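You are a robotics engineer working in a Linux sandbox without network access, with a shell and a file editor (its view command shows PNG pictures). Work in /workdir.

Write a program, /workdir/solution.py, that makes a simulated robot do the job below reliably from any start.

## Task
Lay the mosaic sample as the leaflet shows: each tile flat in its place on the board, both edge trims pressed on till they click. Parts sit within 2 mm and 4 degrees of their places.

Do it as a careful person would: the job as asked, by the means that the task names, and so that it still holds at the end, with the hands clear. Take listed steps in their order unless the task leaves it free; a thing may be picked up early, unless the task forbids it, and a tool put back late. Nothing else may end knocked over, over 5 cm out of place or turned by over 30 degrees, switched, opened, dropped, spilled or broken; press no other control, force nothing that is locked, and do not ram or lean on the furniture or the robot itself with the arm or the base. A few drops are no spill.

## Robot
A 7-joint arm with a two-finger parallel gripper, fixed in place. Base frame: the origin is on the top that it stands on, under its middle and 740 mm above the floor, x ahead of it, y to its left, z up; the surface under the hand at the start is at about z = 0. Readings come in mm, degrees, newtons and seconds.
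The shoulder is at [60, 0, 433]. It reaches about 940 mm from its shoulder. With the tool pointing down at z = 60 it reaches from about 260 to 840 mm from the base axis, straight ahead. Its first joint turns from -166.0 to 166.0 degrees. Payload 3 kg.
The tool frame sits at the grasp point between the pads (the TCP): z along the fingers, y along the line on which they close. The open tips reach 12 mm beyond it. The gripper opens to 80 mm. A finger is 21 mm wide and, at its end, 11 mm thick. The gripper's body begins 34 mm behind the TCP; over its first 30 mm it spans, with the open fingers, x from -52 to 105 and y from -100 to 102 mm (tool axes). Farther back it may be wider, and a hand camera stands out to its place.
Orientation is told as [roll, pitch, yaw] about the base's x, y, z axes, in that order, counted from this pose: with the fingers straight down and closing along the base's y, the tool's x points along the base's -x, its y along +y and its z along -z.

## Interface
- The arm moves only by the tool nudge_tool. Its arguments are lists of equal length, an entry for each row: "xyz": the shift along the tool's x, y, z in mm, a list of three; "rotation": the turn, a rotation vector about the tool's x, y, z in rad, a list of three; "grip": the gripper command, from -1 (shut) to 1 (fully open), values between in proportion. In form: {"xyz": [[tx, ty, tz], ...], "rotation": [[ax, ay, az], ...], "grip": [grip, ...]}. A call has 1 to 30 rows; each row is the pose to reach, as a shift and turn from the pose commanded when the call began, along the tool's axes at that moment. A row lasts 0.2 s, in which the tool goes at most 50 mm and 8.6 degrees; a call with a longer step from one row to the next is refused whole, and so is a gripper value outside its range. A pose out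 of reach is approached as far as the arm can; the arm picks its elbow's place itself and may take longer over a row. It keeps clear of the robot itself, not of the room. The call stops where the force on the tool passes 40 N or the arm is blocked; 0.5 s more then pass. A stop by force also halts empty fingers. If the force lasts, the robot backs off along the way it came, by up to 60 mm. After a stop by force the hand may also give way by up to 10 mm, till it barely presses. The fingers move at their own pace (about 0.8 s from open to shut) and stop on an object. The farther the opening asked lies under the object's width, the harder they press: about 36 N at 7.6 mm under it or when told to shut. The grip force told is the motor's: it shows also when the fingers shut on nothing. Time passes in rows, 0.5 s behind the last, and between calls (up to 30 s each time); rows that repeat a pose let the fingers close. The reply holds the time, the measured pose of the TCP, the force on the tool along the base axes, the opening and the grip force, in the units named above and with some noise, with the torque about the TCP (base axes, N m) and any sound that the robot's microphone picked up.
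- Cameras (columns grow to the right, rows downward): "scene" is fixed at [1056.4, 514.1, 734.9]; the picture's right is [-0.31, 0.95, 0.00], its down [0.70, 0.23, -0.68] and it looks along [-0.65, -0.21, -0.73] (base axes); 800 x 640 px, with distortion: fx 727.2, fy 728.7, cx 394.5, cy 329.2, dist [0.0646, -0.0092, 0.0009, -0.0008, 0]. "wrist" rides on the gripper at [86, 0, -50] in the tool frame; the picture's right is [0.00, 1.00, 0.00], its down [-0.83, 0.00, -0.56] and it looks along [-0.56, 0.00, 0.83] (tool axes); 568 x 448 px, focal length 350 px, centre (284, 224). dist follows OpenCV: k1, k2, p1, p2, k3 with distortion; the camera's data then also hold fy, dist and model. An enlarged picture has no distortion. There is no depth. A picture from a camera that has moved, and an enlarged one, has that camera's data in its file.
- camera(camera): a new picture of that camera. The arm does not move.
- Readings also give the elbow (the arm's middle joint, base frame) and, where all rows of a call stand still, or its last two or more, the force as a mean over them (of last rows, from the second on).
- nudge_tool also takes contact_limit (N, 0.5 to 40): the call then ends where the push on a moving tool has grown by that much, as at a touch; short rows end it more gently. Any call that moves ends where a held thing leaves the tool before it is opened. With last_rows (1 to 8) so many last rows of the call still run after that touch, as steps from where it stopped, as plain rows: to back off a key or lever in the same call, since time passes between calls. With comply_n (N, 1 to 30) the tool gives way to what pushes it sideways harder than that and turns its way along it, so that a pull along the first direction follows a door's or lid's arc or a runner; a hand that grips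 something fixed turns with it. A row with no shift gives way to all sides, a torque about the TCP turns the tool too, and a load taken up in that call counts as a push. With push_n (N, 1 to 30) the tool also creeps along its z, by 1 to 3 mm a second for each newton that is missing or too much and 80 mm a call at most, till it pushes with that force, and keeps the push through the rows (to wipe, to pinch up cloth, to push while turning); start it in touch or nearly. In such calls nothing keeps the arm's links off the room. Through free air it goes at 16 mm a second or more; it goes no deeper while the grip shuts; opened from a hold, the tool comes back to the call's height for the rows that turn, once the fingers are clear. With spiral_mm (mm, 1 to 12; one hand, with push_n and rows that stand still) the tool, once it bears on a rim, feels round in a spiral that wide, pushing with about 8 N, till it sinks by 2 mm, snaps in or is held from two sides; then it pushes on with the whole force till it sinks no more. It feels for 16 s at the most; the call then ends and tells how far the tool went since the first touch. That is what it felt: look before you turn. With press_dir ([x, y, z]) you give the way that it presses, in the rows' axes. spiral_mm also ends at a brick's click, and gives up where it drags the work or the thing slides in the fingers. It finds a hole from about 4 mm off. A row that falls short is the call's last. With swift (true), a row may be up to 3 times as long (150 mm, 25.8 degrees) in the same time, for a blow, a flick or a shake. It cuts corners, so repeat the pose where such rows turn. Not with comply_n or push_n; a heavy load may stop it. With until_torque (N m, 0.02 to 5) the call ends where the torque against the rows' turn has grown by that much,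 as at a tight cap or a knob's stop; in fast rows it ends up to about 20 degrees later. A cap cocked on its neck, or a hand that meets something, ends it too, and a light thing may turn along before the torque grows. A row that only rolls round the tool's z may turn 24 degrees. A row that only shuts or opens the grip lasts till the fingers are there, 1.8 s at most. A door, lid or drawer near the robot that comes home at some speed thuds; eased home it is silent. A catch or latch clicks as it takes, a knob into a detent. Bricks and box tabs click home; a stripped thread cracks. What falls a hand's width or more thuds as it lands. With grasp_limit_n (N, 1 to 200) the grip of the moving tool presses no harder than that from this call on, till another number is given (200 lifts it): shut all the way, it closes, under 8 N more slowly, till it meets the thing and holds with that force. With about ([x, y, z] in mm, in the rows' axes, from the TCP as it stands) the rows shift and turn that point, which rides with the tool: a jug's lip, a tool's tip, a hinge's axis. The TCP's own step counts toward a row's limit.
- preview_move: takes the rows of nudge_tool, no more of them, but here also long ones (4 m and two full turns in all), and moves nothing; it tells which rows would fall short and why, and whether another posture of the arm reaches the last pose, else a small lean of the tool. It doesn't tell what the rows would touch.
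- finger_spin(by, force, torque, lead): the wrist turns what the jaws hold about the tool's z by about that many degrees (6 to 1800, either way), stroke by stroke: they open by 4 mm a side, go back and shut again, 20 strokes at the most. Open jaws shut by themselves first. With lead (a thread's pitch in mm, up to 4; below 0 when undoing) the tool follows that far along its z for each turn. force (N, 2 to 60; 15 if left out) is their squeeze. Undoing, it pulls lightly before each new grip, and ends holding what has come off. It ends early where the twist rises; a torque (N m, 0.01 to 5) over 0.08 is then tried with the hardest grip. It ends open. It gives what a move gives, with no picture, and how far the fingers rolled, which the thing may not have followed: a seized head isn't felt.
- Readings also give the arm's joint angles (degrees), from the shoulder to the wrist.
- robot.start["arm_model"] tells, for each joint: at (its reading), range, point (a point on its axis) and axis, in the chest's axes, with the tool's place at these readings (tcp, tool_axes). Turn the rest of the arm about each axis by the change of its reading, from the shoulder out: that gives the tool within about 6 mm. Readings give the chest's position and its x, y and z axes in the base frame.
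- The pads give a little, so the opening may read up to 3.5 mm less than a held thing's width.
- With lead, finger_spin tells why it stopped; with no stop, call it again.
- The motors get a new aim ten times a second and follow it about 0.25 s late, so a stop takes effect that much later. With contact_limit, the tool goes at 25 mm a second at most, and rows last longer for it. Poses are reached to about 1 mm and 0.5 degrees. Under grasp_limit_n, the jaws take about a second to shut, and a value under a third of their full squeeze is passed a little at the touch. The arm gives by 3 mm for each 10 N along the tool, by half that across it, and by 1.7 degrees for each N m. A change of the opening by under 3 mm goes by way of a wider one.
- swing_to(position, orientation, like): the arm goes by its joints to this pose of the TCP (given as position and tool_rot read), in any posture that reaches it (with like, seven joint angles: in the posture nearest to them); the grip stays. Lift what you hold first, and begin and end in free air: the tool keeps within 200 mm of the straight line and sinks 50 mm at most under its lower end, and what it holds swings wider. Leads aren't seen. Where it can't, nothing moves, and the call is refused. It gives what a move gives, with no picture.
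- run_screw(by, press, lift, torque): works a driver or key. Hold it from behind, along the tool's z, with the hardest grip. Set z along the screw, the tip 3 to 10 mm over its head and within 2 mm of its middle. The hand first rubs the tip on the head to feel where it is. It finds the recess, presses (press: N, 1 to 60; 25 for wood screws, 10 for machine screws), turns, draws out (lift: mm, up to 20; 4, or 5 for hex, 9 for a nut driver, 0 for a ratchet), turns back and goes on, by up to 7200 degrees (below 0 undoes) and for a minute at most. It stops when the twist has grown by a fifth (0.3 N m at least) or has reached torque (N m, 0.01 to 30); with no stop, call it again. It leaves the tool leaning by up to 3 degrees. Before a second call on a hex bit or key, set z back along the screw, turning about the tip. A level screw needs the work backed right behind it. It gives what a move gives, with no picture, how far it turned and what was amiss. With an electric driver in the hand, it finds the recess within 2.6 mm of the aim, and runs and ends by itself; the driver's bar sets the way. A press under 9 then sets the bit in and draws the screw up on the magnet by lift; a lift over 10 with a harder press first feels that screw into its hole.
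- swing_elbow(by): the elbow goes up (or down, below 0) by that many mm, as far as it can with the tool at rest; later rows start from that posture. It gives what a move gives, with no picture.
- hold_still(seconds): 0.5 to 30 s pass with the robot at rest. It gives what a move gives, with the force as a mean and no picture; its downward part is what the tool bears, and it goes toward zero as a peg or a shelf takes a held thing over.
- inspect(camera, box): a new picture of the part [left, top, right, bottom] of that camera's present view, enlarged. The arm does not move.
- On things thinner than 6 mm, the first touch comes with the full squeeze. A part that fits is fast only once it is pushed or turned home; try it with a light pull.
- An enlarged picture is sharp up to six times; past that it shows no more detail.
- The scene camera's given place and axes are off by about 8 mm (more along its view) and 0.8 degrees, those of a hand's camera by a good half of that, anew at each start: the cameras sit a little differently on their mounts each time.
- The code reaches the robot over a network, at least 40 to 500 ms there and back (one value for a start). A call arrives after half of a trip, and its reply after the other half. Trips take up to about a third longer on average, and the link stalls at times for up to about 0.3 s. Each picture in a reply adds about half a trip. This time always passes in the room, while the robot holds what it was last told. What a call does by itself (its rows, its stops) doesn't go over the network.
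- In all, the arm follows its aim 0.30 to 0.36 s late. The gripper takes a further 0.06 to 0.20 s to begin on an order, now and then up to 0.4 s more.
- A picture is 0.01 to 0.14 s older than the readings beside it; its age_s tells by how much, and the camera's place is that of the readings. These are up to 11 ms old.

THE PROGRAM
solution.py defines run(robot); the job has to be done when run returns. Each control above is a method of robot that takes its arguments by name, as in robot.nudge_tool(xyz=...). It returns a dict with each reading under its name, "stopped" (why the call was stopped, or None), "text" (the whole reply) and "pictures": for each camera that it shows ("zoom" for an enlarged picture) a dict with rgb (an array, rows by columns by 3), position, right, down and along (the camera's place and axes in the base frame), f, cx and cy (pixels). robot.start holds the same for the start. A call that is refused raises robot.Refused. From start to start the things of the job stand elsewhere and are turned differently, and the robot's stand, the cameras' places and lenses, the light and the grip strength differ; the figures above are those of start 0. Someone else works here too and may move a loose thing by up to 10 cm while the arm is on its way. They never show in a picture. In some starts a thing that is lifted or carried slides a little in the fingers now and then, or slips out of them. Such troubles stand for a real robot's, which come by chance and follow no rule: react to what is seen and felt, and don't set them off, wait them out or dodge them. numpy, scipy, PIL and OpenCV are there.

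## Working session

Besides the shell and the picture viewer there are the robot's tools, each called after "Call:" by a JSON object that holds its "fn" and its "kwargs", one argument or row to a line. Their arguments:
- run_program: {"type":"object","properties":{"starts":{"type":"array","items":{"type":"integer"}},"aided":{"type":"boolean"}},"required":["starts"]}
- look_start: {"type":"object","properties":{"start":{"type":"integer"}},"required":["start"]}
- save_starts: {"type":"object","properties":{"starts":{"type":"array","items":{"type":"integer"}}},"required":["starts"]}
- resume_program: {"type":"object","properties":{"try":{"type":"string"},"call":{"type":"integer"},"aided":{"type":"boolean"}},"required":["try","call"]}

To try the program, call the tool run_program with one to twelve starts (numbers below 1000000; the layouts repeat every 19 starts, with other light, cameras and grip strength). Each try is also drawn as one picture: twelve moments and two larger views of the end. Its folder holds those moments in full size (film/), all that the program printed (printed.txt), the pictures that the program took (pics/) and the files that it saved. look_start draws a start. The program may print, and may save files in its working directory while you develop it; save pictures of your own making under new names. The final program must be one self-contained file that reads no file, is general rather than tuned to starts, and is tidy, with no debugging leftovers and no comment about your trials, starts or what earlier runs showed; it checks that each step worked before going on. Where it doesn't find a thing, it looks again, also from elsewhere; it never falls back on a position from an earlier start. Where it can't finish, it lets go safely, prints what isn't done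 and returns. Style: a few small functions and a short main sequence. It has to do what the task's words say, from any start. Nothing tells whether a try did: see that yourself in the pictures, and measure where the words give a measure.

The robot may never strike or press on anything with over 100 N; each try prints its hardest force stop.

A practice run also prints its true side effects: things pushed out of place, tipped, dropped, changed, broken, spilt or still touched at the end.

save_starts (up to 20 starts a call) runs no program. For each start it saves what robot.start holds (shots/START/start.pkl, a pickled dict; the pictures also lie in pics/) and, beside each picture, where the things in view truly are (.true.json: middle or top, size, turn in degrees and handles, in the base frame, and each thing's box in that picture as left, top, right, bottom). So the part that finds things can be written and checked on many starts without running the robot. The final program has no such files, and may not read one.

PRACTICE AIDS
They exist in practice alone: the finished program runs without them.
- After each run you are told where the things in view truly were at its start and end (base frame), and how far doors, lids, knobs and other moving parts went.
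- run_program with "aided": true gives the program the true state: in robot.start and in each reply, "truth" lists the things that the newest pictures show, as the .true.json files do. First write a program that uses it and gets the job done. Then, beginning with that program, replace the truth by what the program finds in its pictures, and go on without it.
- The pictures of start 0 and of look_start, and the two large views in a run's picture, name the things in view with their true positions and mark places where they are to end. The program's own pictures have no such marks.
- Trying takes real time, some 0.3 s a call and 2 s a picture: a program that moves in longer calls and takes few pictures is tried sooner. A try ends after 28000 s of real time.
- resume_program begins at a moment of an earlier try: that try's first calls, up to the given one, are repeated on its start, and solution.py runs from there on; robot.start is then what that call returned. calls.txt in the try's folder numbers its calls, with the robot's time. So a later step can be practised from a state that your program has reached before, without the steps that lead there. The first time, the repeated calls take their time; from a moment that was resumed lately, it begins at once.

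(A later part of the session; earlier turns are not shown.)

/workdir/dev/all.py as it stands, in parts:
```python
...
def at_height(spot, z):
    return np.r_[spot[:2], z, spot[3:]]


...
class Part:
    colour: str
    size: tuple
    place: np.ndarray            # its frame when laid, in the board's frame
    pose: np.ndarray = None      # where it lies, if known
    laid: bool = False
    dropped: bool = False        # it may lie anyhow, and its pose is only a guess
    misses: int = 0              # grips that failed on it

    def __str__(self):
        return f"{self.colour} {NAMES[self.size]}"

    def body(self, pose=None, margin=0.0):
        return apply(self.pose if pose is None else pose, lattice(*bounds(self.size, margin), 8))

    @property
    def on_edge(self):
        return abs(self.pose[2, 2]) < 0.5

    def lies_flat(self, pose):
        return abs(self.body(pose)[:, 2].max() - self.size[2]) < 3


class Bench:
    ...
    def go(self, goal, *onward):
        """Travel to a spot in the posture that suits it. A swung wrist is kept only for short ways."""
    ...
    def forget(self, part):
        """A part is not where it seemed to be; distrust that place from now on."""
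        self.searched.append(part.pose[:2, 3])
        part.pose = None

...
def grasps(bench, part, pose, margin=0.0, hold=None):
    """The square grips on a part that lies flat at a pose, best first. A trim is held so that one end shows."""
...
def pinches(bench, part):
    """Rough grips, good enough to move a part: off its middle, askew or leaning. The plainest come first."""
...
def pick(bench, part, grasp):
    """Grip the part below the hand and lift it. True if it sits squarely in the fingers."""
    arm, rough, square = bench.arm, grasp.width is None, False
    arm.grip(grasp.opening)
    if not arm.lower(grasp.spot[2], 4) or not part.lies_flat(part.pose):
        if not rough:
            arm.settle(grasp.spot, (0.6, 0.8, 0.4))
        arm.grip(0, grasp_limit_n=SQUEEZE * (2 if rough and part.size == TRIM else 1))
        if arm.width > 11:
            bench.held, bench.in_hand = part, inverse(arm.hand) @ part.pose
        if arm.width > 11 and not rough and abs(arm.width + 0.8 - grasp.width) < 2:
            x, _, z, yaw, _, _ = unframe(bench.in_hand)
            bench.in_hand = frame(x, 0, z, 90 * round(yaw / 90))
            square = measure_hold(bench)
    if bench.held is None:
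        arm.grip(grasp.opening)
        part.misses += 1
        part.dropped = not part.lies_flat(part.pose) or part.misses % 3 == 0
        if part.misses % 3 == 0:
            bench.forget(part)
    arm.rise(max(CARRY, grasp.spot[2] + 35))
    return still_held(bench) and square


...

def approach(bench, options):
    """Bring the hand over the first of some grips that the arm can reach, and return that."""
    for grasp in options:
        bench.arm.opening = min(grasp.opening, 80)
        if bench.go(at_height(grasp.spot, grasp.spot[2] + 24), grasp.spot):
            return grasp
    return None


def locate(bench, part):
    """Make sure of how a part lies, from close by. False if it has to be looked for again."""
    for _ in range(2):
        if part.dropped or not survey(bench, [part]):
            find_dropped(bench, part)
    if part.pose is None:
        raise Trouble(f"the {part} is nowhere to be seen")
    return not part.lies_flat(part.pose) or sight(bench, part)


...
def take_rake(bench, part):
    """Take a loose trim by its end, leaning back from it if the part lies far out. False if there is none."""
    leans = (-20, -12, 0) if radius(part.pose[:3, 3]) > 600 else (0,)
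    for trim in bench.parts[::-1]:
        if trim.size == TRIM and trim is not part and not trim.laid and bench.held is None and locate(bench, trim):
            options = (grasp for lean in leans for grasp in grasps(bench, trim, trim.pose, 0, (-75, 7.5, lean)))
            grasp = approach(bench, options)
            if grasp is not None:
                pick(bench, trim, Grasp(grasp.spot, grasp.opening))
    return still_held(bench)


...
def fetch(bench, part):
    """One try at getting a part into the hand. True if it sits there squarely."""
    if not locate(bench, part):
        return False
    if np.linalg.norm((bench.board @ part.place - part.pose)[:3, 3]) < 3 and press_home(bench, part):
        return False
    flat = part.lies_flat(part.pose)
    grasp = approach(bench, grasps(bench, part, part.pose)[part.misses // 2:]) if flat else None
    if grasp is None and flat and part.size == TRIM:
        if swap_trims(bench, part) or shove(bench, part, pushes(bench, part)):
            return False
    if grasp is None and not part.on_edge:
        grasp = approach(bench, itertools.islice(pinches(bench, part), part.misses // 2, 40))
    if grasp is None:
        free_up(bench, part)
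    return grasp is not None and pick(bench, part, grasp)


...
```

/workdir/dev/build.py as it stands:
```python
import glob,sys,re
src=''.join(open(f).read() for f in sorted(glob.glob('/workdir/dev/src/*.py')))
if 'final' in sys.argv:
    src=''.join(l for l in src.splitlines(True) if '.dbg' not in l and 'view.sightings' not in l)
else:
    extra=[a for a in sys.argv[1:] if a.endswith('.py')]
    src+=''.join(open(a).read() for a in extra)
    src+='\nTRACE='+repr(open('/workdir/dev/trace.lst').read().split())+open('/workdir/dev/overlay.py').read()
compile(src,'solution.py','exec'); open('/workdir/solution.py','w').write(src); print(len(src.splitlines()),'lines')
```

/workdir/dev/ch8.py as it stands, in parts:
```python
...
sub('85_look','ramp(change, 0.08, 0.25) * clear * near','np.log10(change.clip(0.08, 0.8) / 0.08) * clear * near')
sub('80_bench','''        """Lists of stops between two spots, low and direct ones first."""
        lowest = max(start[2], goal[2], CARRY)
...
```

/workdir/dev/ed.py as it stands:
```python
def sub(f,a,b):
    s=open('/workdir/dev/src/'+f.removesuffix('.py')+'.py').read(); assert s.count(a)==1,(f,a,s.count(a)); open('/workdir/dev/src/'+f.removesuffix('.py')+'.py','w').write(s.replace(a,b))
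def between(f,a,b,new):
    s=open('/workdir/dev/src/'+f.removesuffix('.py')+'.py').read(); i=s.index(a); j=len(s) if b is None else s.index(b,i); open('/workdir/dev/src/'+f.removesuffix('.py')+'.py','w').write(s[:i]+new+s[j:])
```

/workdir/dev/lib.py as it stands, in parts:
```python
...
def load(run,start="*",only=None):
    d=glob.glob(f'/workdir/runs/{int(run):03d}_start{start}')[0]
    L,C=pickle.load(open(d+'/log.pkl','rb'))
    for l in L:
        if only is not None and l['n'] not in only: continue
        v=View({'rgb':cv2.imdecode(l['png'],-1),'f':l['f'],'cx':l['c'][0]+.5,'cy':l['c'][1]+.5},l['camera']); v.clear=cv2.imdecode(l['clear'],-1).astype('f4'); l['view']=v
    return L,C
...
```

Call:
{"fn": "run_program", "kwargs": {
  "starts": [120,121,122,123,124,125,126,127,128,129],
  "aided": true
}}

```text
start 120: the program ran to its end; ended at 1031 s after 746 calls; force stops 0; side effects: none; picture: runs/044_start120/film.png
truly, at the start (base frame, mm): sample board middle [512.0, 231.0, 11.0], turned 180.0 degrees; large mosaic tile middle [369.0, 346.0, 5.0], turned -106.0 degrees; long mosaic tile middle [529.0, 80.0, 5.0], turned -61.0 degrees; small mosaic tile middle [242.0, 222.0, 5.0], turned 23.0 degrees; long mosaic tile middle [662.0, 123.0, 5.0], turned 0.0 degrees; long mosaic tile middle [229.0, 26.0, 5.0], turned 125.0 degrees; large mosaic tile middle [770.0, 212.0, 5.0], turned 116.0 degrees; long mosaic tile middle [596.0, 11.0, 5.0], turned 4.0 degrees; small mosaic tile middle [601.0, 127.0, 5.0], turned -30.0 degrees; small mosaic tile middle [301.0, 243.0, 5.0], turned -72.0 degrees; long mosaic tile middle [234.0, 152.0, 5.0], turned 96.0 degrees; edge trim middle [171.0, 173.0, 6.0], turned 89.0 degrees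; edge trim middle [383.0, 70.0, 6.0], turned -46.0 degrees
truly, at the end (base frame, mm): sample board middle [512.0, 231.0, 11.0], turned 180.0 degrees; large mosaic tile middle [565.0, 218.0, 21.0], turned -90.0 degrees; long mosaic tile middle [565.0, 256.0, 21.0], turned 0.0 degrees; small mosaic tile middle [526.0, 205.0, 21.0], turned 0.0 degrees; long mosaic tile middle [526.0, 244.0, 21.0], turned 90.0 degrees; long mosaic tile middle [487.0, 205.0, 21.0], turned 0.0 degrees; large mosaic tile middle [487.0, 244.0, 21.0], turned 90.0 degrees; long mosaic tile middle [448.0, 218.0, 21.0], turned -91.0 degrees; small mosaic tile middle [448.0, 257.0, 21.0], turned 90.0 degrees; small mosaic tile middle [422.0, 206.0, 21.0], turned -90.0 degrees; long mosaic tile middle [422.0, 245.0, 21.0], turned 90.0 degrees; edge trim middle [499.0, 183.0, 22.0], turned 0.0 degrees; edge trim middle [500.0, 279.0, 22.0], turned 0.0 degrees; leaflet middle [475.0, -141.0, 133.0], turned -175.0 degrees
All tiles and both trims are laid.
calls 746 pics 78 real 571 cpu 20 mem 183

start 121: the program ran to its end; ended at 1247 s after 869 calls; force stops 0; side effects: none; picture: runs/044_start121/film.png
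truly, at the start (base frame, mm): sample board middle [461.0, 286.0, 11.0], turned 40.0 degrees; large mosaic tile middle [576.0, 414.0, 5.0], turned 96.0 degrees; long mosaic tile middle [185.0, 176.0, 5.0], turned -160.0 degrees; small mosaic tile middle [424.0, 496.0, 5.0], turned -58.0 degrees; long mosaic tile middle [273.0, 74.0, 5.0], turned 77.0 degrees; long mosaic tile middle [471.0, 536.0, 5.0], turned -10.0 degrees; large mosaic tile middle [324.0, 149.0, 5.0], turned 118.0 degrees; long mosaic tile middle [334.0, 407.0, 5.0], turned -141.0 degrees; small mosaic tile middle [251.0, 314.0, 5.0], turned 56.0 degrees; small mosaic tile middle [679.0, 436.0, 5.0], turned -148.0 degrees; long mosaic tile middle [638.0, 529.0, 5.0], turned -126.0 degrees; edge trim middle [385.0, 361.0, 6.0], turned 46.0 degrees; edge trim middle [593.0, 264.0, 6.0], turned 51.0 degrees
truly, at the end (base frame, mm): sample board middle [461.0, 286.0, 11.0], turned 40.0 degrees; large mosaic tile middle [412.0, 263.0, 21.0], turned -140.0 degrees; long mosaic tile middle [437.0, 232.0, 21.0], turned -141.0 degrees; small mosaic tile middle [434.0, 297.0, 21.0], turned -50.0 degrees; long mosaic tile middle [459.0, 267.0, 21.0], turned -51.0 degrees; long mosaic tile middle [464.0, 322.0, 21.0], turned -140.0 degrees; large mosaic tile middle [488.0, 292.0, 21.0], turned 40.0 degrees; long mosaic tile middle [502.0, 337.0, 21.0], turned 130.0 degrees; small mosaic tile middle [527.0, 307.0, 21.0], turned -50.0 degrees; small mosaic tile middle [514.0, 364.0, 21.0], turned 130.0 degrees; long mosaic tile middle [539.0, 334.0, 21.0], turned 129.0 degrees; edge trim middle [440.0, 331.0, 22.0], turned 40.0 degrees; edge trim middle [501.0, 257.0, 22.0], turned 40.0 degrees; leaflet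 middle [300.0, 620.0, 133.0], turned 46.0 degrees
All tiles and both trims are laid.
calls 869 pics 101 real 733 cpu 42 mem 300

start 122: the simulator could not run this start; take another

start 123: the program ran to its end; ended at 1032 s after 774 calls; force stops 0; side effects: none; picture: runs/044_start123/film.png
truly, at the start (base frame, mm): sample board middle [466.0, 287.0, 11.0], turned 43.0 degrees; large mosaic tile middle [540.0, 451.0, 5.0], turned -100.0 degrees; long mosaic tile middle [487.0, 149.0, 5.0], turned 58.0 degrees; small mosaic tile middle [695.0, 524.0, 5.0], turned 29.0 degrees; long mosaic tile middle [341.0, 136.0, 5.0], turned 77.0 degrees; long mosaic tile middle [637.0, 431.0, 5.0], turned -48.0 degrees; large mosaic tile middle [270.0, 186.0, 5.0], turned 136.0 degrees; long mosaic tile middle [350.0, 44.0, 5.0], turned 129.0 degrees; small mosaic tile middle [260.0, 257.0, 5.0], turned -56.0 degrees; small mosaic tile middle [701.0, 430.0, 5.0], turned -37.0 degrees; long mosaic tile middle [496.0, 614.0, 5.0], turned 15.0 degrees; edge trim middle [398.0, 365.0, 6.0], turned 48.0 degrees; edge trim middle [352.0, 407.0, 6.0], turned 30.0 degrees; leaflet middle [150.0, 464.0, 133.0], turned 53.0 degrees
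truly, at the end (base frame, mm): sample board middle [466.0, 287.0, 11.0], turned 43.0 degrees; large mosaic tile middle [419.0, 261.0, 21.0], turned 43.0 degrees; long mosaic tile middle [445.0, 232.0, 21.0], turned -137.0 degrees; small mosaic tile middle [438.0, 296.0, 21.0], turned 43.0 degrees; long mosaic tile middle [465.0, 269.0, 21.0], turned -47.0 degrees; long mosaic tile middle [467.0, 323.0, 21.0], turned -138.0 degrees; large mosaic tile middle [493.0, 295.0, 21.0], turned -47.0 degrees; long mosaic tile middle [505.0, 340.0, 21.0], turned 133.0 degrees; small mosaic tile middle [531.0, 312.0, 21.0], turned -47.0 degrees; small mosaic tile middle [515.0, 368.0, 21.0], turned -137.0 degrees; long mosaic tile middle [541.0, 339.0, 21.0], turned -47.0 degrees; edge trim middle [508.0, 260.0, 22.0], turned 43.0 degrees; edge trim middle [443.0, 331.0, 22.0], turned 43.0 degrees; leaflet middle [150.0, 464.0, 133.0], turned 53.0 degrees
All tiles and both trims are laid.
calls 774 pics 78 real 595 cpu 19 mem 197

start 124: the program ran to its end; ended at 1064 s after 806 calls; force stops 0; side effects: none; picture: runs/044_start124/film.png
truly, at the start (base frame, mm): sample board middle [405.0, 427.0, 11.0], turned 45.0 degrees; large mosaic tile middle [322.0, 539.0, 5.0], turned -45.0 degrees; long mosaic tile middle [237.0, 449.0, 5.0], turned -145.0 degrees; small mosaic tile middle [264.0, 569.0, 5.0], turned 85.0 degrees; long mosaic tile middle [195.0, 238.0, 5.0], turned 71.0 degrees; long mosaic tile middle [582.0, 621.0, 5.0], turned 65.0 degrees; large mosaic tile middle [128.0, 447.0, 5.0], turned -124.0 degrees; long mosaic tile middle [276.0, 287.0, 5.0], turned 95.0 degrees; small mosaic tile middle [365.0, 240.0, 5.0],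 turned -144.0 degrees; small mosaic tile middle [495.0, 651.0, 5.0], turned -104.0 degrees; long mosaic tile middle [626.0, 553.0, 5.0], turned -153.0 degrees; edge trim middle [535.0, 523.0, 6.0], turned 142.0 degrees; edge trim middle [376.0, 663.0, 6.0], turned 69.0 degrees; leaflet middle [211.0, 750.0, 133.0], turned 42.0 degrees
truly, at the end (base frame, mm): sample board middle [405.0, 427.0, 11.0], turned 45.0 degrees; large mosaic tile middle [359.0, 398.0, 21.0], turned -45.0 degrees; long mosaic tile middle [386.0, 371.0, 21.0], turned 44.0 degrees; small mosaic tile middle [377.0, 435.0, 21.0], turned 45.0 degrees; long mosaic tile middle [405.0, 408.0, 21.0], turned -44.0 degrees; long mosaic tile middle [404.0, 463.0, 21.0], turned -135.0 degrees; large mosaic tile middle [432.0, 435.0, 21.0], turned 135.0 degrees; long mosaic tile middle [441.0, 481.0, 21.0], turned 135.0 degrees; small mosaic tile middle [469.0, 454.0, 21.0], turned -135.0 degrees; small mosaic tile middle [450.0, 509.0, 21.0], turned 45.0 degrees; long mosaic tile middle [478.0, 481.0, 21.0], turned 135.0 degrees; edge trim middle [447.0, 401.0, 22.0], turned 45.0 degrees; edge trim middle [380.0, 469.0, 22.0], turned 45.0 degrees; leaflet middle [211.0, 750.0, 133.0], turned 42.0 degrees
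All tiles and both trims are laid.
calls 806 pics 82 real 609 cpu 19 mem 183

start 125: the program ran to its end; ended at 1444 s after 941 calls; force stops 0; side effects: none; picture: runs/044_start125/film.png
truly, at the start (base frame, mm): sample board middle [530.0, -226.0, 11.0], turned 9.0 degrees; large mosaic tile middle [682.0, -15.0, 5.0], turned -159.0 degrees; long mosaic tile middle [212.0, -70.0, 5.0], turned 42.0 degrees; small mosaic tile middle [804.0, -298.0, 5.0], turned -5.0 degrees; long mosaic tile middle [242.0, -181.0, 5.0], turned 100.0 degrees; long mosaic tile middle [838.0, -151.0, 5.0], turned 2.0 degrees; large mosaic tile middle [532.0, -351.0, 5.0], turned -4.0 degrees; long mosaic tile middle [366.0, -259.0, 5.0], turned -6.0 degrees; small mosaic tile middle [311.0, -232.0, 5.0], turned 164.0 degrees; small mosaic tile middle [731.0, -118.0, 5.0], turned 174.0 degrees; long mosaic tile middle [784.0, -243.0, 5.0], turned 131.0 degrees; edge trim middle [482.0, -98.0, 6.0], turned 2.0 degrees; edge trim middle [505.0, -32.0, 6.0], turned -171.0 degrees; leaflet middle [497.0, 139.0, 133.0], turned -1.0 degrees
truly, at the end (base frame, mm): sample board middle [530.0, -226.0, 11.0], turned 9.0 degrees; large mosaic tile middle [476.0, -221.0, 21.0], turned -172.0 degrees; long mosaic tile middle [482.0, -260.0, 21.0], turned -171.0 degrees; small mosaic tile middle [512.0, -203.0, 21.0], turned -82.0 degrees; long mosaic tile middle [518.0, -241.0, 21.0], turned 98.0 degrees; long mosaic tile middle [552.0, -197.0, 21.0], turned -172.0 degrees; large mosaic tile middle [557.0, -236.0, 21.0], turned -81.0 degrees; long mosaic tile middle [592.0, -204.0, 21.0], turned 99.0 degrees; small mosaic tile middle [598.0, -242.0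, 21.0], turned -171.0 degrees; small mosaic tile middle [616.0, -187.0, 21.0], turned 99.0 degrees; long mosaic tile middle [621.0, -226.0, 21.0], turned 99.0 degrees; edge trim middle [549.0, -272.0, 22.0], turned 9.0 degrees; edge trim middle [535.0, -177.0, 22.0], turned -171.0 degrees; leaflet middle [497.0, 139.0, 133.0], turned -1.0 degrees
All tiles and both trims are laid.
calls 940 pics 80 real 773 cpu 22 mem 177

start 126: the program ran to its end; ended at 974 s after 737 calls; force stops 0; side effects: none; picture: runs/044_start126/film.png
truly, at the start (base frame, mm): sample board middle [453.0, -279.0, 11.0], turned -10.0 degrees; large mosaic tile middle [636.0, -260.0, 5.0], turned 30.0 degrees; long mosaic tile middle [270.0, -285.0, 5.0], turned -174.0 degrees; small mosaic tile middle [484.0, -73.0, 5.0], turned 98.0 degrees; long mosaic tile middle [90.0, -328.0, 5.0], turned 175.0 degrees; long mosaic tile middle [684.0, -355.0, 5.0], turned -14.0 degrees; large mosaic tile middle [428.0, -90.0, 5.0], turned -95.0 degrees; long mosaic tile middle [250.0, -189.0, 5.0], turned 128.0 degrees; small mosaic tile middle [252.0, -386.0, 5.0], turned 136.0 degrees; small mosaic tile middle [562.0, -393.0, 5.0], turned 108.0 degrees; long mosaic tile middle [838.0, -300.0, 5.0], turned 125.0 degrees; edge trim middle [440.0, -168.0, 6.0], turned 3.0 degrees; edge trim middle [660.0, -113.0, 6.0], turned 5.0 degrees
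truly, at the end (base frame, mm): sample board middle [453.0, -279.0, 11.0], turned -10.0 degrees; large mosaic tile middle [403.0, -256.0, 21.0], turned 80.0 degrees; long mosaic tile middle [396.0, -295.0, 21.0], turned 170.0 degrees; small mosaic tile middle [444.0, -251.0, 21.0], turned 80.0 degrees; long mosaic tile middle [437.0, -289.0, 21.0], turned 79.0 degrees; long mosaic tile middle [482.0, -258.0, 21.0], turned -10.0 degrees; large mosaic tile middle [476.0, -296.0, 21.0], turned 170.0 degrees; long mosaic tile middle [518.0, -277.0, 21.0], turned 80.0 degrees; small mosaic tile middle [512.0, -316.0, 21.0], turned 170.0 degrees; small mosaic tile middle [547.0, -269.0, 21.0], turned -10.0 degrees; long mosaic tile middle [540.0, -308.0, 21.0], turned 80.0 degrees; edge trim middle [474.0, -234.0, 22.0], turned -10.0 degrees; edge trim middle [456.0, -328.0, 22.0], turned -10.0 degrees; leaflet middle [504.0, 77.0, 133.0], turned 5.0 degrees
All tiles and both trims are laid.
calls 737 pics 78 real 560 cpu 17 mem 180

start 127: the program ran to its end; ended at 1109 s after 760 calls; force stops 0; side effects: none; picture: runs/044_start127/film.png
truly, at the start (base frame, mm): sample board middle [367.0, 313.0, 11.0], turned -1.0 degrees; large mosaic tile middle [159.0, 302.0, 5.0], turned 134.0 degrees; long mosaic tile middle [749.0, 358.0, 5.0], turned 81.0 degrees; small mosaic tile middle [75.0, 356.0, 5.0], turned 12.0 degrees; long mosaic tile middle [552.0, 320.0, 5.0], turned 13.0 degrees; long mosaic tile middle [53.0, 276.0, 5.0], turned -74.0 degrees; large mosaic tile middle [730.0, 231.0, 5.0], turned 167.0 degrees; long mosaic tile middle [553.0, 246.0, 5.0], turned 156.0 degrees; small mosaic tile middle [575.0, 103.0, 5.0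], turned -93.0 degrees; small mosaic tile middle [209.0, 376.0, 5.0], turned -81.0 degrees; long mosaic tile middle [260.0, 204.0, 5.0], turned 42.0 degrees; edge trim middle [430.0, 178.0, 6.0], turned -9.0 degrees; edge trim middle [381.0, 103.0, 6.0], turned 175.0 degrees; leaflet middle [390.0, -44.0, 133.0], turned 176.0 degrees
truly, at the end (base frame, mm): sample board middle [367.0, 313.0, 11.0], turned -1.0 degrees; large mosaic tile middle [314.0, 327.0, 21.0], turned 89.0 degrees; long mosaic tile middle [313.0, 288.0, 21.0], turned 179.0 degrees; small mosaic tile middle [354.0, 340.0, 21.0], turned -1.0 degrees; long mosaic tile middle [353.0, 301.0, 21.0], turned -91.0 degrees; long mosaic tile middle [393.0, 339.0, 21.0], turned -1.0 degrees; large mosaic tile middle [392.0, 299.0, 21.0], turned 89.0 degrees; long mosaic tile middle [431.0, 325.0, 21.0], turned -91.0 degrees; small mosaic tile middle [431.0, 286.0, 21.0], turned -1.0 degrees; small mosaic tile middle [458.0, 337.0, 21.0], turned -92.0 degrees; long mosaic tile middle [457.0, 298.0, 21.0], turned -91.0 degrees; edge trim middle [378.0, 265.0, 22.0], turned -1.0 degrees; edge trim middle [380.0, 361.0, 22.0], turned 179.0 degrees; leaflet middle [390.0, -44.0, 133.0], turned 176.0 degrees
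All tiles and both trims are laid.
calls 760 pics 78 real 609 cpu 16 mem 192

start 128: the program ran to its end; ended at 1298 s after 726 calls; force stops 0; side effects: none; picture: runs/044_start128/film.png
truly, at the start (base frame, mm): sample board middle [85.0, -414.0, 11.0], turned -42.0 degrees; large mosaic tile middle [452.0, -619.0, 5.0], turned -43.0 degrees; long mosaic tile middle [52.0, -557.0, 5.0], turned 153.0 degrees; small mosaic tile middle [167.0, -349.0, 5.0], turned 161.0 degrees; long mosaic tile middle [-177.0, -220.0, 5.0], turned -123.0 degrees; long mosaic tile middle [347.0, -599.0, 5.0], turned -24.0 degrees; large mosaic tile middle [250.0, -373.0, 5.0], turned 173.0 degrees; long mosaic tile middle [-46.0, -333.0, 5.0], turned -122.0 degrees; small mosaic tile middle [256.0, -466.0, 5.0], turned -161.0 degrees; small mosaic tile middle [416.0, -697.0, 5.0], turned 115.0 degrees; long mosaic tile middle [210.0, -549.0, 5.0], turned 94.0 degrees; edge trim middle [101.0, -221.0, 6.0], turned -44.0 degrees; edge trim middle [385.0, -481.0, 6.0], turned -52.0 degrees
truly, at the end (base frame, mm): sample board middle [85.0, -415.0, 11.0], turned -42.0 degrees; large mosaic tile middle [54.0, -369.0, 21.0], turned 48.0 degrees; long mosaic tile middle [28.0, -398.0, 21.0], turned 137.0 degrees; small mosaic tile middle [92.0, -386.0, 21.0], turned 138.0 degrees; long mosaic tile middle [66.0, -415.0, 21.0], turned -132.0 degrees; long mosaic tile middle [121.0, -412.0, 21.0], turned -42.0 degrees; large mosaic tile middle [95.0, -441.0, 21.0], turned 48.0 degrees; long mosaic tile middle [141.0, -448.0, 21.0], turned -132.0 degrees; small mosaic tile middle [115.0, -477.0, 21.0], turned -133.0 degrees; small mosaic tile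 middle [169.0, -456.0, 21.0], turned -43.0 degrees; long mosaic tile middle [143.0, -485.0, 21.0], turned 48.0 degrees; edge trim middle [61.0, -458.0, 22.0], turned 138.0 degrees; edge trim middle [126.0, -387.0, 22.0], turned -42.0 degrees; leaflet middle [434.0, -209.0, 133.0], turned -53.0 degrees
All tiles and both trims are laid.
calls 726 pics 75 real 724 cpu 14 mem 173

start 129: the program ran to its end; ended at 1098 s after 758 calls; force stops 0; side effects: none; picture: runs/044_start129/film.png
truly, at the start (base frame, mm): sample board middle [449.0, 294.0, 11.0], turned -177.0 degrees; large mosaic tile middle [205.0, 276.0, 5.0], turned 51.0 degrees; long mosaic tile middle [663.0, 382.0, 5.0], turned -129.0 degrees; small mosaic tile middle [279.0, 86.0, 5.0], turned 22.0 degrees; long mosaic tile middle [607.0, 248.0, 5.0], turned 103.0 degrees; long mosaic tile middle [233.0, 154.0, 5.0], turned -140.0 degrees; large mosaic tile middle [711.0, 197.0, 5.0], turned -163.0 degrees; long mosaic tile middle [375.0, 127.0, 5.0], turned -132.0 degrees; small mosaic tile middle [606.0, 326.0, 5.0], turned 168.0 degrees; small mosaic tile middle [56.0, 382.0, 5.0], turned -13.0 degrees; long mosaic tile middle [559.0, 175.0, 5.0], turned -125.0 degrees; edge trim middle [222.0, 397.0, 6.0], turned -178.0 degrees; edge trim middle [456.0, 51.0, 6.0], turned 176.0 degrees; leaflet middle [389.0, -89.0, 133.0], turned -178.0 degrees
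truly, at the end (base frame, mm): sample board middle [449.0, 294.0, 11.0], turned -177.0 degrees; large mosaic tile middle [502.0, 284.0, 21.0], turned -177.0 degrees; long mosaic tile middle [500.0, 322.0, 21.0], turned -177.0 degrees; small mosaic tile middle [464.0, 269.0, 21.0], turned 93.0 degrees; long mosaic tile middle [462.0, 308.0, 21.0], turned 94.0 degrees; long mosaic tile middle [425.0, 266.0, 21.0], turned -177.0 degrees; large mosaic tile middle [423.0, 306.0, 21.0], turned -87.0 degrees; long mosaic tile middle [386.0, 278.0, 21.0], turned -87.0 degrees; small mosaic tile middle [383.0, 316.0, 21.0], turned -177.0 degrees; small mosaic tile middle [360.0, 263.0, 21.0], turned 93.0 degrees; long mosaic tile middle [358.0, 302.0, 21.0], turned -87.0 degrees; edge trim middle [434.0, 341.0, 22.0], turned -177.0 degrees; edge trim middle [439.0, 245.0, 22.0], turned -177.0 degrees; leaflet middle [389.0, -89.0, 133.0], turned -178.0 degrees
All tiles and both trims are laid.
calls 758 pics 78 real 613 cpu 16 mem 193
```

```bash
cd /workdir/dev; cat an.sh; for s in 120 121 123 124 125 126 127 128 129; do echo "== $s"; grep -v "=====\|-> True\|noted\|find_fixtures\|correct_scene\|thread_on\|preview" ../runs/044_start$s/trace.txt | cut -c1-150 | head -24; done; ls ../runs/044_start120 ../runs/044_start122 2>&1 | head -20
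```

```text
#!/bin/bash
# only the unusual lines of a trace; runs of previews and failed go's are counted
f=$(ls -d /workdir/runs/$(printf %03d $1)_start$2)/trace.txt
grep -v -E "survey  -> True|feel_height|=====|sight .*-> True|measure_hold  -> True|pick .*-> True|board_in_place  -> True|press_home.*-> True|find_fixtures|measure_leaflet  -> True|missing \(\)|thread_on.*\(0 |correct_scene|measure_board 1 -> True|STOP set_down the force|${4:-zzzz}" $f | sed -E 's/ +/ /g; s/would fall short: row [0-9, ]+//; s/ \(1 is at the shoulder\)//; s/; another pos.*//' | awk -v w=${3:-130} '/ preview /{p++; if(/body/)b++; else {match($0,/joint [0-9, ]+/); j=substr($0,RSTART,RLENGTH)}; next} / go .*False/{g++; last=$0; next} {if(p||g) print "   (" p+0 " previews, " b+0 " body " j "; " g+0 " go failed" substr(last,1,60) ")"; p=g=b=0; j=last=""; print substr($0,1,w)}'
== 120
 278   362 pick  grey long tile G[229.4  26.7  14.5 204.3   0. ] o66.2494879839376 -> False  
 539   730 swap_trims  gold edge trim -> False  
 539   730 shove  gold edge trim <generator object pushes at 0x7f5a255907c0> -> False  
 549   745 go  [173.51 261.42  39.5   93.28   0.  ] -> False  
 562   759 go  [172.99 261.87  39.5   98.28   0.  ] -> False  
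 577   790 pick  gold edge trim G[173.9 260.9  17.4 268.3 -12. ] o28.0 -> False  
 583   799  go  [273.93 340.85  58.   219.76 -12.  ] -> False  
 588   808 set_down  -> None  
== 121
  55    77 pick  white long tile G[185.1 176.1  17.8 200.1 -25. ] o37.0 -> False  
  59    77  go  [185.06 296.14  58.   212.55 -25.  ] -> False  
  64    88 set_down  -> None  
 131   183    STOP place/carry/go the held thing left the tool (411.70 264.70 57.90) (0.80 -1.00 0.00) 36.10
 131   185   go  [412.29 261.93  58.   219.74   0.  ] -> False  
 137   195  change_on_board  blue large tile -> [411.2 268.1  28.   21.    0.    0. ] 0.58 
 147   211  fit_freely  blue large tile [411.2 268.1  28.   21.    0.    0. ] -> ([403.7 266.3  30.2 111.   -3.1   3.3] 0.55)  [4.3]
 147   211 find_dropped  blue large tile -> None  [4.4]
 153   226 pick  blue large tile G[403.7 266.3  33.3 111.    0. ] o63.0 -> False  
 156   228  STOP set_down the force on the tool changed by as much (283.00 245.70 15.40) (0.50 -0.30 -0.50) 48.60
 159   237 set_down  -> None  
 177   260    STOP place/carry/go the held thing left the tool (412.90 262.00 58.40) (-0.70 0.00 -0.10) 27.80
 177   263   go  [412.08 261.76  58.   219.74   0.  ] -> False  
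 183   272  change_on_board  blue large tile -> [370.7 260.6  28.   36.    0.    0. ] 0.75 
 193   288  fit_freely  blue large tile [370.7 260.6  28.   36.    0.    0. ] -> ([367.5 258.4  28.6 124.3  -0.2  -7.3] 0.62)  [4.1]
 193   288 find_dropped  blue large tile -> None  [4.2]
 199   307 pick  blue large tile G[367.5 258.4  33.  214.2   0. ] o63.00000000000001 -> False  
 202   310  STOP set_down the force on the tool changed by as much (287.50 218.70 15.90) (0.40 0.50 -0.20) 48.50
 205   318 set_down  -> None  
 219   334    STOP place/carry/go the held thing left the tool (308.40 226.10 57.10) (-1.40 0.60 0.60) 29.70
 219   335   go  [412.08 261.76  58.   219.74   0.  ] -> False  
 225   345  change_on_board  blue large tile -> [318.2 236.6  28.   36.    0.    0. ] 0.75 
 235   361  fit_freely  blue large tile [318.2 236.6  28.   36.    0.    0. ] -> ([296.3 223.3  10.   38.2  -2.3  -0.3] 0.28)  [4.4]
 260   395  fit_freely  blue large tile [288.  217.3  10.   38.5   0.    0. ] -> ([288.3 217.1   9.5 -51.6   0.6  -0.3] 0.66)  [4.0]
== 123
 195   260 pick  black small tile G[694.2 523.9  18.  209.   28. ] o37.0 -> False  
 200   269 set_down  -> None  
 507   666 pick  teal small tile G[701.2 430.4  16.4 143.1  12. ] o37.0 -> False  
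 512   674 set_down  -> None  
== 124
 134   172 go  [195.28 238.5   38.5   81.48   0.  ] -> False  
 149   202 pick  teal long tile G[195.3 238.5  16.4 251.5 -12. ] o37.0 -> False  
 154   210 set_down  -> None  
 216   291 pick  black small tile G[264.  570.1  14.5 167.8   0. ] o38.91706013930628 -> False  
 221   300 set_down  -> None  
 323   426 pick  grey long tile G[582.4 620.5  17.4 245.2  20. ] o37.0 -> False  
 326   428  STOP set_down the force on the tool changed by as much (421.40 600.50 17.70) (0.40 -0.60 0.10) 21.90
 329   437 set_down  -> None  
 479   620 pick  blue long tile G[625.6 552.8  16.4 207.2  12. ] o37.0 -> False  
 482   622  STOP set_down the force on the tool changed by as much (406.40 573.40 15.90) (0.20 0.10 0.40) 22.10
 485   630 set_down  -> None  
 540   700 pick  teal small tile G[494.5 651.   16.4 255.6  12. ] o37.0 -> False  
 545   708 set_down  -> None  
 643   834 swap_trims  gold edge trim -> False  
== 125
  56    79 go  [211.54 -70.44  40.42 146.69 -12.  ] -> False  
  70   107 go  [ 211.54  -70.44   40.42 -153.31  -12.  ] -> False  
  84   133 go  [211.54 -70.44  41.37 141.69 -20.  ] -> False  
  89   133 go  [211.54 -70.44  40.42 151.69 -12.  ] -> False  
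  94   133 go  [211.54 -70.44  40.42 201.69 -12.  ] -> False  
 108   162 go  [ 213.89  -68.24   40.42 -153.31  -12.  ] -> False  
 122   189 go  [219.27 -64.42  38.5  201.69   0.  ] -> False  
 135   206 go  [214.3  -72.63  40.42 141.69 -12.  ] -> False  
 140   206 go  [214.14 -72.15  40.42 146.69 -12.  ] -> False  
 146   218 pick  white long tile G[211.5 -70.4  17.4 146.7 -20. ] o67.28320352552232 -> False  
 154   220 go  [211.7  -70.52  40.42 146.69 -12.  ] -> False  
 168   248 go  [ 211.7   -70.52   40.42 -153.31  -12.  ] -> False  
 182   274 go  [211.7  -70.52  41.37 141.69 -20.  ] -> False  
 187   274 go  [211.7  -70.52  40.42 151.69 -12.  ] -> False  
 200   292 go  [211.7  -70.52  40.42 201.69 -12.  ] -> False  
 214   318 go  [ 214.05  -68.32   40.42 -153.31  -12.  ] -> False  
 228   345 go  [219.43 -64.5   38.5  201.69   0.  ] -> False  
 241   362 go  [214.46 -72.7   40.42 141.69 -12.  ] -> False  
 246   362 go  [214.3  -72.23  40.42 146.69 -12.  ] -> False  
 250   368  STOP pick the arm was blocked (hand on the robot's (207.60 -56.20 28.00) (-0.80 0.90 0.10) 66.90
 252   375 pick  white long tile G[211.7 -70.5  17.4 146.7 -20. ] o67.28320352552232 -> False  
 269   404 go  [ 211.87  -70.54   40.42 -153.29  -12.  ] -> False  
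 283   431 go  [211.87 -70.54  41.37 141.71 -20.  ] -> False  
 288   431 go  [211.87 -70.54  40.42 151.71 -12.  ] -> False  
== 126
 170   223 pick  black small tile G[485.  -79.4  18.  -81.5  28. ] o31.000000000000004 -> False  
 175   231 set_down  -> None  
 313   409 pick  blue small tile G[ 251.7 -385.3   15.5  -43.7    0. ] o37 -> False  
 427   566 pick  blue long tile G[ 835.9 -296.9   18.3  139.8   34. ] o45.01614153813427 -> False  
 432   575 set_down  -> None  
== 127
  53    78 pick  white long tile G[749.3 358.7  16.4 171.2  12. ] o63.00000000000001 -> False  
  58    87 set_down  -> None  
 289   416 pick  grey long tile G[ 53.2 275.9  14.5 276.3   0. ] o42.033671826955626 -> False  
 292   418  STOP set_down the force on the tool changed by as much (53.70 336.20 15.50) (-0.30 0.80 0.70) 22.10
 295   426 set_down  -> None  
 594   850 swap_trims  gold edge trim -> False  
== 128
 420   731 pick  teal small tile G[ 416.9 -695.6   16.4  113.8   12. ] o37.0 -> False  
 425   742 set_down  -> None  
== 129
 285   418 pick  grey long tile G[232.8 152.7  14.5 214.2   0. ] o39.43999459579224 -> False  
 290   428 set_down  -> None  
 589   832 swap_trims  gold edge trim -> False  
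ls: cannot access '../runs/044_start122': No such file or directory
../runs/044_start120:
calls.txt
film
film.png
log.pkl
pics
printed.txt
solution.py
trace.txt
```

```bash
cd /workdir/dev; ./an.sh 44 125 170 | head -70; echo; ./an.sh 44 121 170 | sed -n 20,60p
```

```text
 31 42 measure_board 1 -> True ([-0.21 -1.54 -0.56 1.17 -1.8 -3.77 0.26 -0.29 -0.14] 0.97 8 4) 
   (45 previews, 45 body ; 9 go failed 140 206 go [214.14 -72.15 40.42 146.69 -12. ] -> False )
 146 218 pick white long tile G[211.5 -70.4 17.4 146.7 -20. ] o67.28320352552232 -> False 
   (45 previews, 45 body ; 9 go failed 246 362 go [214.3 -72.23 40.42 146.69 -12. ] -> False )
 250 368 STOP pick the arm was blocked (hand on the robot's (207.60 -56.20 28.00) (-0.80 0.90 0.10) 66.90
 252 375 pick white long tile G[211.7 -70.5 17.4 146.7 -20. ] o67.28320352552232 -> False 
   (17 previews, 17 body ; 3 go failed 288 431 go [211.87 -70.54 40.42 151.71 -12. ] -> False )
 296 448 pick white long tile G[211.9 -70.5 16.4 201.7 -12. ] o48.26767558112564 -> False 
   (10 previews, 10 body ; 1 go failed 301 448 go [ 352. -170.1 58. 156.14 -12. ] -> False )
 309 463 REFUSED swing_to (393.70 -153.89 130.00) [ -5. 34. -28. 129. -143. -25. -84.] it found no way there; nothing moved
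   (0 previews, 0 body ; 1 go failed 309 463 go [ 272. -270.1 58. 134.49 -12. ] -> False )
 319 484 set_down -> None 
 455 698 pick black small tile G[ 803.6 -298.7 17.4 171. 20. ] o32.91706013930628 -> False 
 460 707 set_down -> None 
 543 832 pick grey long tile G[ 837.7 -151.2 16.4 182.5 12. ] o37.0 -> False 
 548 842 set_down -> None 
 782 1182 swap_trims gold edge trim -> False 
 788 1196 shove gold edge trim <generator object pushes at 0x7fccfecec7c0> -> True 

   (0 previews, 0 body ; 1 go failed 219 335 go [412.08 261.76 58. 219.74 0. ] -> False )
 225 345 change_on_board blue large tile -> [318.2 236.6 28. 36. 0. 0. ] 0.75 
 235 361 fit_freely blue large tile [318.2 236.6 28. 36. 0. 0. ] -> ([296.3 223.3 10. 38.2 -2.3 -0.3] 0.28) [4.4]
 260 395 fit_freely blue large tile [288. 217.3 10. 38.5 0. 0. ] -> ([288.3 217.1 9.5 -51.6 0.6 -0.3] 0.66) [4.0]
 260 395 find_dropped blue large tile -> None [10.4]
 572 838 pick blue long tile G[637.8 528.8 16.4 234.3 12. ] o37.0 -> False 
 577 847 set_down -> None 
 679 973 STOP place/thread_on the force on the tool changed by as much (488.10 246.70 40.50) (-0.40 -0.10 1.90) 13.70
 690 991 thread_on [488.22 246.38 58. 39.74 0. ] -> None ((1.50 0) 38.00) 
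```

```bash
cd /workdir/dev; python3 - <<'E'
import pickle
L,C=pickle.load(open('/workdir/runs/044_start125/log.pkl','rb'))
for n,tag,r in C:
    if 139<n<150 or 244<n<256 or 290<n<320: print(n,tag[-14:],r['position'],r['tool_rot'],r['gripper_width'],r['contact_force'],[round(j) for j in r['joint angles']])
E
grep "preview" ../runs/044_start125/trace.txt | sed -n '1p;20p' | cut -c1-250; grep -h "hand on\|on the robot" ../runs/0[2-4]*/trace.txt | cut -c1-150; ls -d ../runs/0[34]*_start{11,30,49,68,87,106,125} 2>/dev/null
```

```text
142 go [212.2, -70.6, 41.2] [-0.3, -20.1, 146.9] 66.9 [1.3, 0.0, -0.3] [-23, 45, -15, 146, -136, -14, -47]
143 pick [212.1, -70.7, 41.3] [-0.3, -20.1, 146.8] 66.9 [-0.5, 0.3, -0.1] [-23, 45, -15, 146, -136, -14, -47]
144 pick [211.8, -70.2, 28.8] [-0.3, -20.1, 146.9] 66.9 [0.1, -0.2, 1.0] [-25, 47, -13, 145, -135, -13, -48]
145 pick [211.8, -70.2, 28.8] [0.2, -20.2, 146.7] 66.9 [-0.6, -0.1, 0.2] [-24, 47, -14, 145, -135, -13, -48]
146 pick [212.4, -70.1, 58.1] [0.2, -20.2, 146.7] 66.9 [-0.6, -1.0, 0.7] [-18, 42, -18, 148, -136, -17, -46]
148 sight/go [211.6, -71.3, 90.8] [0.1, -0.1, 176.9] 80.3 [0.2, 0.3, 0.1] [-45, 24, 6, 162, -156, 7, -60]
248 go [211.1, -69.2, 41.1] [-0.2, -20.0, 146.9] 66.9 [0.8, -0.6, 0.0] [-24, 45, -13, 146, -139, -14, -43]
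249 pick [211.1, -69.2, 41.1] [-0.2, -19.9, 146.9] 66.9 [-0.7, 0.5, 0.2] [-24, 45, -13, 146, -139, -14, -43]
250 pick [207.6, -56.2, 28.0] [-1.1, -22.8, 147.7] 66.9 [-0.8, 0.9, 0.1] [-14, 50, -23, 150, -110, -20, -72]
251 pick [207.7, -56.8, 28.4] [0.3, -22.5, 147.5] 66.9 [-0.7, -0.3, 0.5] [-12, 49, -23, 150, -112, -19, -70]
252 pick [207.0, -56.3, 59.0] [0.3, -22.5, 147.5] 66.9 [-0.1, -0.1, 0.6] [-5, 45, -30, 152, -116, -23, -65]
254 sight/go [212.1, -71.3, 90.3] [0.4, 0.0, 177.3] 79.8 [0.0, -0.2, 0.2] [-53, 24, 10, 164, -150, 9, -70]
292 go [212.1, -69.8, 40.4] [0.1, -12.0, -158.4] 47.9 [0.3, 0.6, -0.5] [-17, 38, -11, 153, -142, 4, -85]
293 pick [212.1, -69.8, 40.4] [0.1, -12.0, -158.4] 47.9 [0.5, -0.2, -1.4] [-17, 38, -11, 153, -142, 4, -85]
294 pick [211.2, -70.2, 16.2] [0.0, -12.0, -158.4] 47.9 [0.4, -0.2, -0.8] [-20, 43, -7, 151, -144, 7, -84]
295 pick [212.1, -69.6, 16.7] [0.0, -12.0, -158.4] 22.1 [0.4, -0.8, 0.5] [-20, 43, -7, 150, -143, 6, -84]
296 pick [212.0, -70.1, 49.3] [0.1, -12.0, -158.4] 22.1 [0.2, -0.3, 0.3] [-15, 36, -12, 154, -142, 2, -85]
307 set_down/go [212.1, -70.1, 49.4] [0.1, -12.0, -158.4] 22.1 [-0.5, -0.7, 0.3] [-15, 36, -12, 154, -142, 2, -85]
308 set_down/go [394.6, -154.9, 48.0] [-0.1, -0.3, -158.3] 22.1 [0.4, 0.4, -0.5] [-16, 44, -16, 125, -138, -16, -91]
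309 set_down/go [394.6, -154.0, 128.5] [-0.1, -0.3, -158.3] 22.1 [-1.1, -0.2, -0.8] [-5, 34, -28, 129, -143, -25, -84]
311 set_down/go [260.7, -92.5, 88.9] [-0.1, -0.3, -158.3] 22.1 [0.6, -0.2, 0.7] [-38, 26, 0, 155, -146, 1, -94]
312 SWING [259.9, -91.5, 89.7] [-0.1, -0.3, -158.3] 22.1 [0.4, -0.4, 0.5] [-38, 26, 0, 155, -146, 1, -93]
313 SWING [423.4, -167.1, 89.7] [-0.1, -0.2, 165.2] 22.1 [-0.2, -0.6, -0.5] [-27, 27, 1, 151, -6, 2, -185]
315 set_down/go [212.0, -291.2, 57.9] [0.1, -11.8, 124.1] 22.1 [0.0, 0.1, -0.8] [-59, 30, -2, 154, 1, 8, -186]
316 set_down [212.1, -290.9, 17.9] [0.0, -11.8, 124.1] 22.1 [0.3, -0.2, 0.4] [-60, 38, -2, 150, 0, 3, -185]
317 set_down [212.1, -290.8, 17.9] [0.0, -11.8, 124.1] 22.1 [0.7, -0.3, 0.1] [-60, 38, -2, 150, 0, 3, -185]
318 set_down [212.1, -290.8, 17.9] [0.0, -11.8, 124.1] 36.4 [-0.6, -0.6, -0.9] [-60, 38, -2, 150, 0, 3, -185]
319 set_down [212.0, -290.5, 58.1] [0.0, -11.8, 124.1] 36.4 [-0.5, -0.2, 0.2] [-60, 30, -2, 154, -1, 8, -185]
  52    79  preview row 7, 8, 9 (row 7: the arm would meet the robot's body; short by 25.0 mm and 0.0 degrees; no clear posture re
  89   133  preview row 14, 15, 16 (row 14: the arm would meet the robot's body; short by 6.0 mm and 0.0 degrees; no clear posture
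 250   368  STOP pick the arm was blocked (hand on the robot's (207.60 -56.20 28.00) (-0.80 0.90 0.10) 66.90
../runs/032_start49
../runs/033_start68
../runs/038_start106
../runs/039_start106
../runs/040_start106
../runs/041_start106
../runs/044_start125
```

```bash
cd /workdir/dev; cat > ch9.py <<'E'
from ed import *
sub('80_bench','''    misses: int = 0              # grips that failed on it
''','''    misses: tuple = ()           # the spots of the grips that failed on it
''')
sub('90_job','''        part.misses += 1
        part.dropped = not part.lies_flat(part.pose) or part.misses % 3 == 0
        if part.misses % 3 == 0:
            bench.forget(part)
''','''        part.misses += (grasp.spot,)
        part.dropped = not part.lies_flat(part.pose) or len(part.misses) % 3 == 0
        if len(part.misses) % 3 == 0:
            bench.forget(part)
''')
between('90_job','def approach(','def locate(','''def approach(bench, part, options):
    """Bring the hand over the first of some grips that the arm can reach and that has not failed; return that."""
    untried = (grasp for grasp in options if all(abs(grasp.spot - old).max() > 11 for old in part.misses))
    for grasp in itertools.islice(untried, 40):
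        bench.arm.opening = min(grasp.opening, 80)
        if bench.go(at_height(grasp.spot, grasp.spot[2] + 24), grasp.spot):
            return grasp
    return None


''')
sub('90_job','grasp = approach(bench, options)','grasp = approach(bench, trim, options)')
sub('90_job','approach(bench, grasps(bench, part, part.pose)[part.misses // 2:])','approach(bench, part, grasps(bench, part, part.pose))')
sub('90_job','approach(bench, itertools.islice(pinches(bench, part), part.misses // 2, 40))','approach(bench, part, pinches(bench, part))')
E
python3 ch9.py; python3 build.py; grep -n "misses" src/*.py | grep -v 50_edges; grep -h "pick .*False" -A1 ../runs/044_start126/trace.txt | sed -n 4,8p | cut -c1-200; grep -B1 -A6 "pick  blue small" ../runs/044_start126/trace.txt | cut -c1-170 | head -12
```

```text
1820 lines
src/80_bench.py:13:    misses: tuple = ()           # the spots of the grips that failed on it
src/85_look.py:102:        misses = [view.project(apply(pose, points), view.camera @ frame(*changes)) - view.project(apply(seen, points))
src/85_look.py:104:        return np.concatenate([changes / (8, 8, 14, 0.8, 0.8, 0.8)] + [miss.ravel() / 8 for miss in misses])
src/90_job.py:153:        part.misses += (grasp.spot,)
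src/90_job.py:154:        part.dropped = not part.lies_flat(part.pose) or len(part.misses) % 3 == 0
src/90_job.py:155:        if len(part.misses) % 3 == 0:
src/90_job.py:216:    untried = (grasp for grasp in options if all(abs(grasp.spot - old).max() > 11 for old in part.misses))
 313   409 pick  blue small tile G[ 251.7 -385.3   15.5  -43.7    0. ] o37 -> False  
 319   412 sight  blue small tile -> True (1.00 True [-0.23 -0.67  0.73] [ 236.1 -331.3   10.    35.2    0.     0. ]) 
--
 427   566 pick  blue long tile G[ 835.9 -296.9   18.3  139.8   34. ] o45.01614153813427 -> False  
 432   575 set_down  -> None  
 301   391 sight  blue small tile -> True (1.00 True [-0.2  -0.66  0.73] [ 251.7 -385.3   10.    46.3    0.     0. ]) 
 313   409 pick  blue small tile G[ 251.7 -385.3   15.5  -43.7    0. ] o37 -> False  
 319   412 sight  blue small tile -> True (1.00 True [-0.23 -0.67  0.73] [ 236.1 -331.3   10.    35.2    0.     0. ]) 
 327   422  measure_hold  -> True (-0.10 0.51) 
 328   424 pick  blue small tile G[ 236.1 -331.3   15.5  -54.8    0. ] o37 -> True  
 331   427   board_in_place  -> True ([0.28 0.26 0.08] [0.06 0.05 0.06] 0.99) 
 357   467  press_home  blue small tile -> True (3.70 0.00) 
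 362   472 ===== 7 black long tile [ 249.3 -191.2   10.   129.     0.     0. ]
 370   486 sight  black long tile -> True (1.00 True [-1.3  -0.45 -0.39] [ 250.4 -189.5   10.   128.7    0.     0. ]) 
 380   498  measure_hold  -> True (0.64 0.52) 
 381   500 pick  black long tile G[ 250.4 -189.5   15.5  128.7    0. ] o37 -> True  
```

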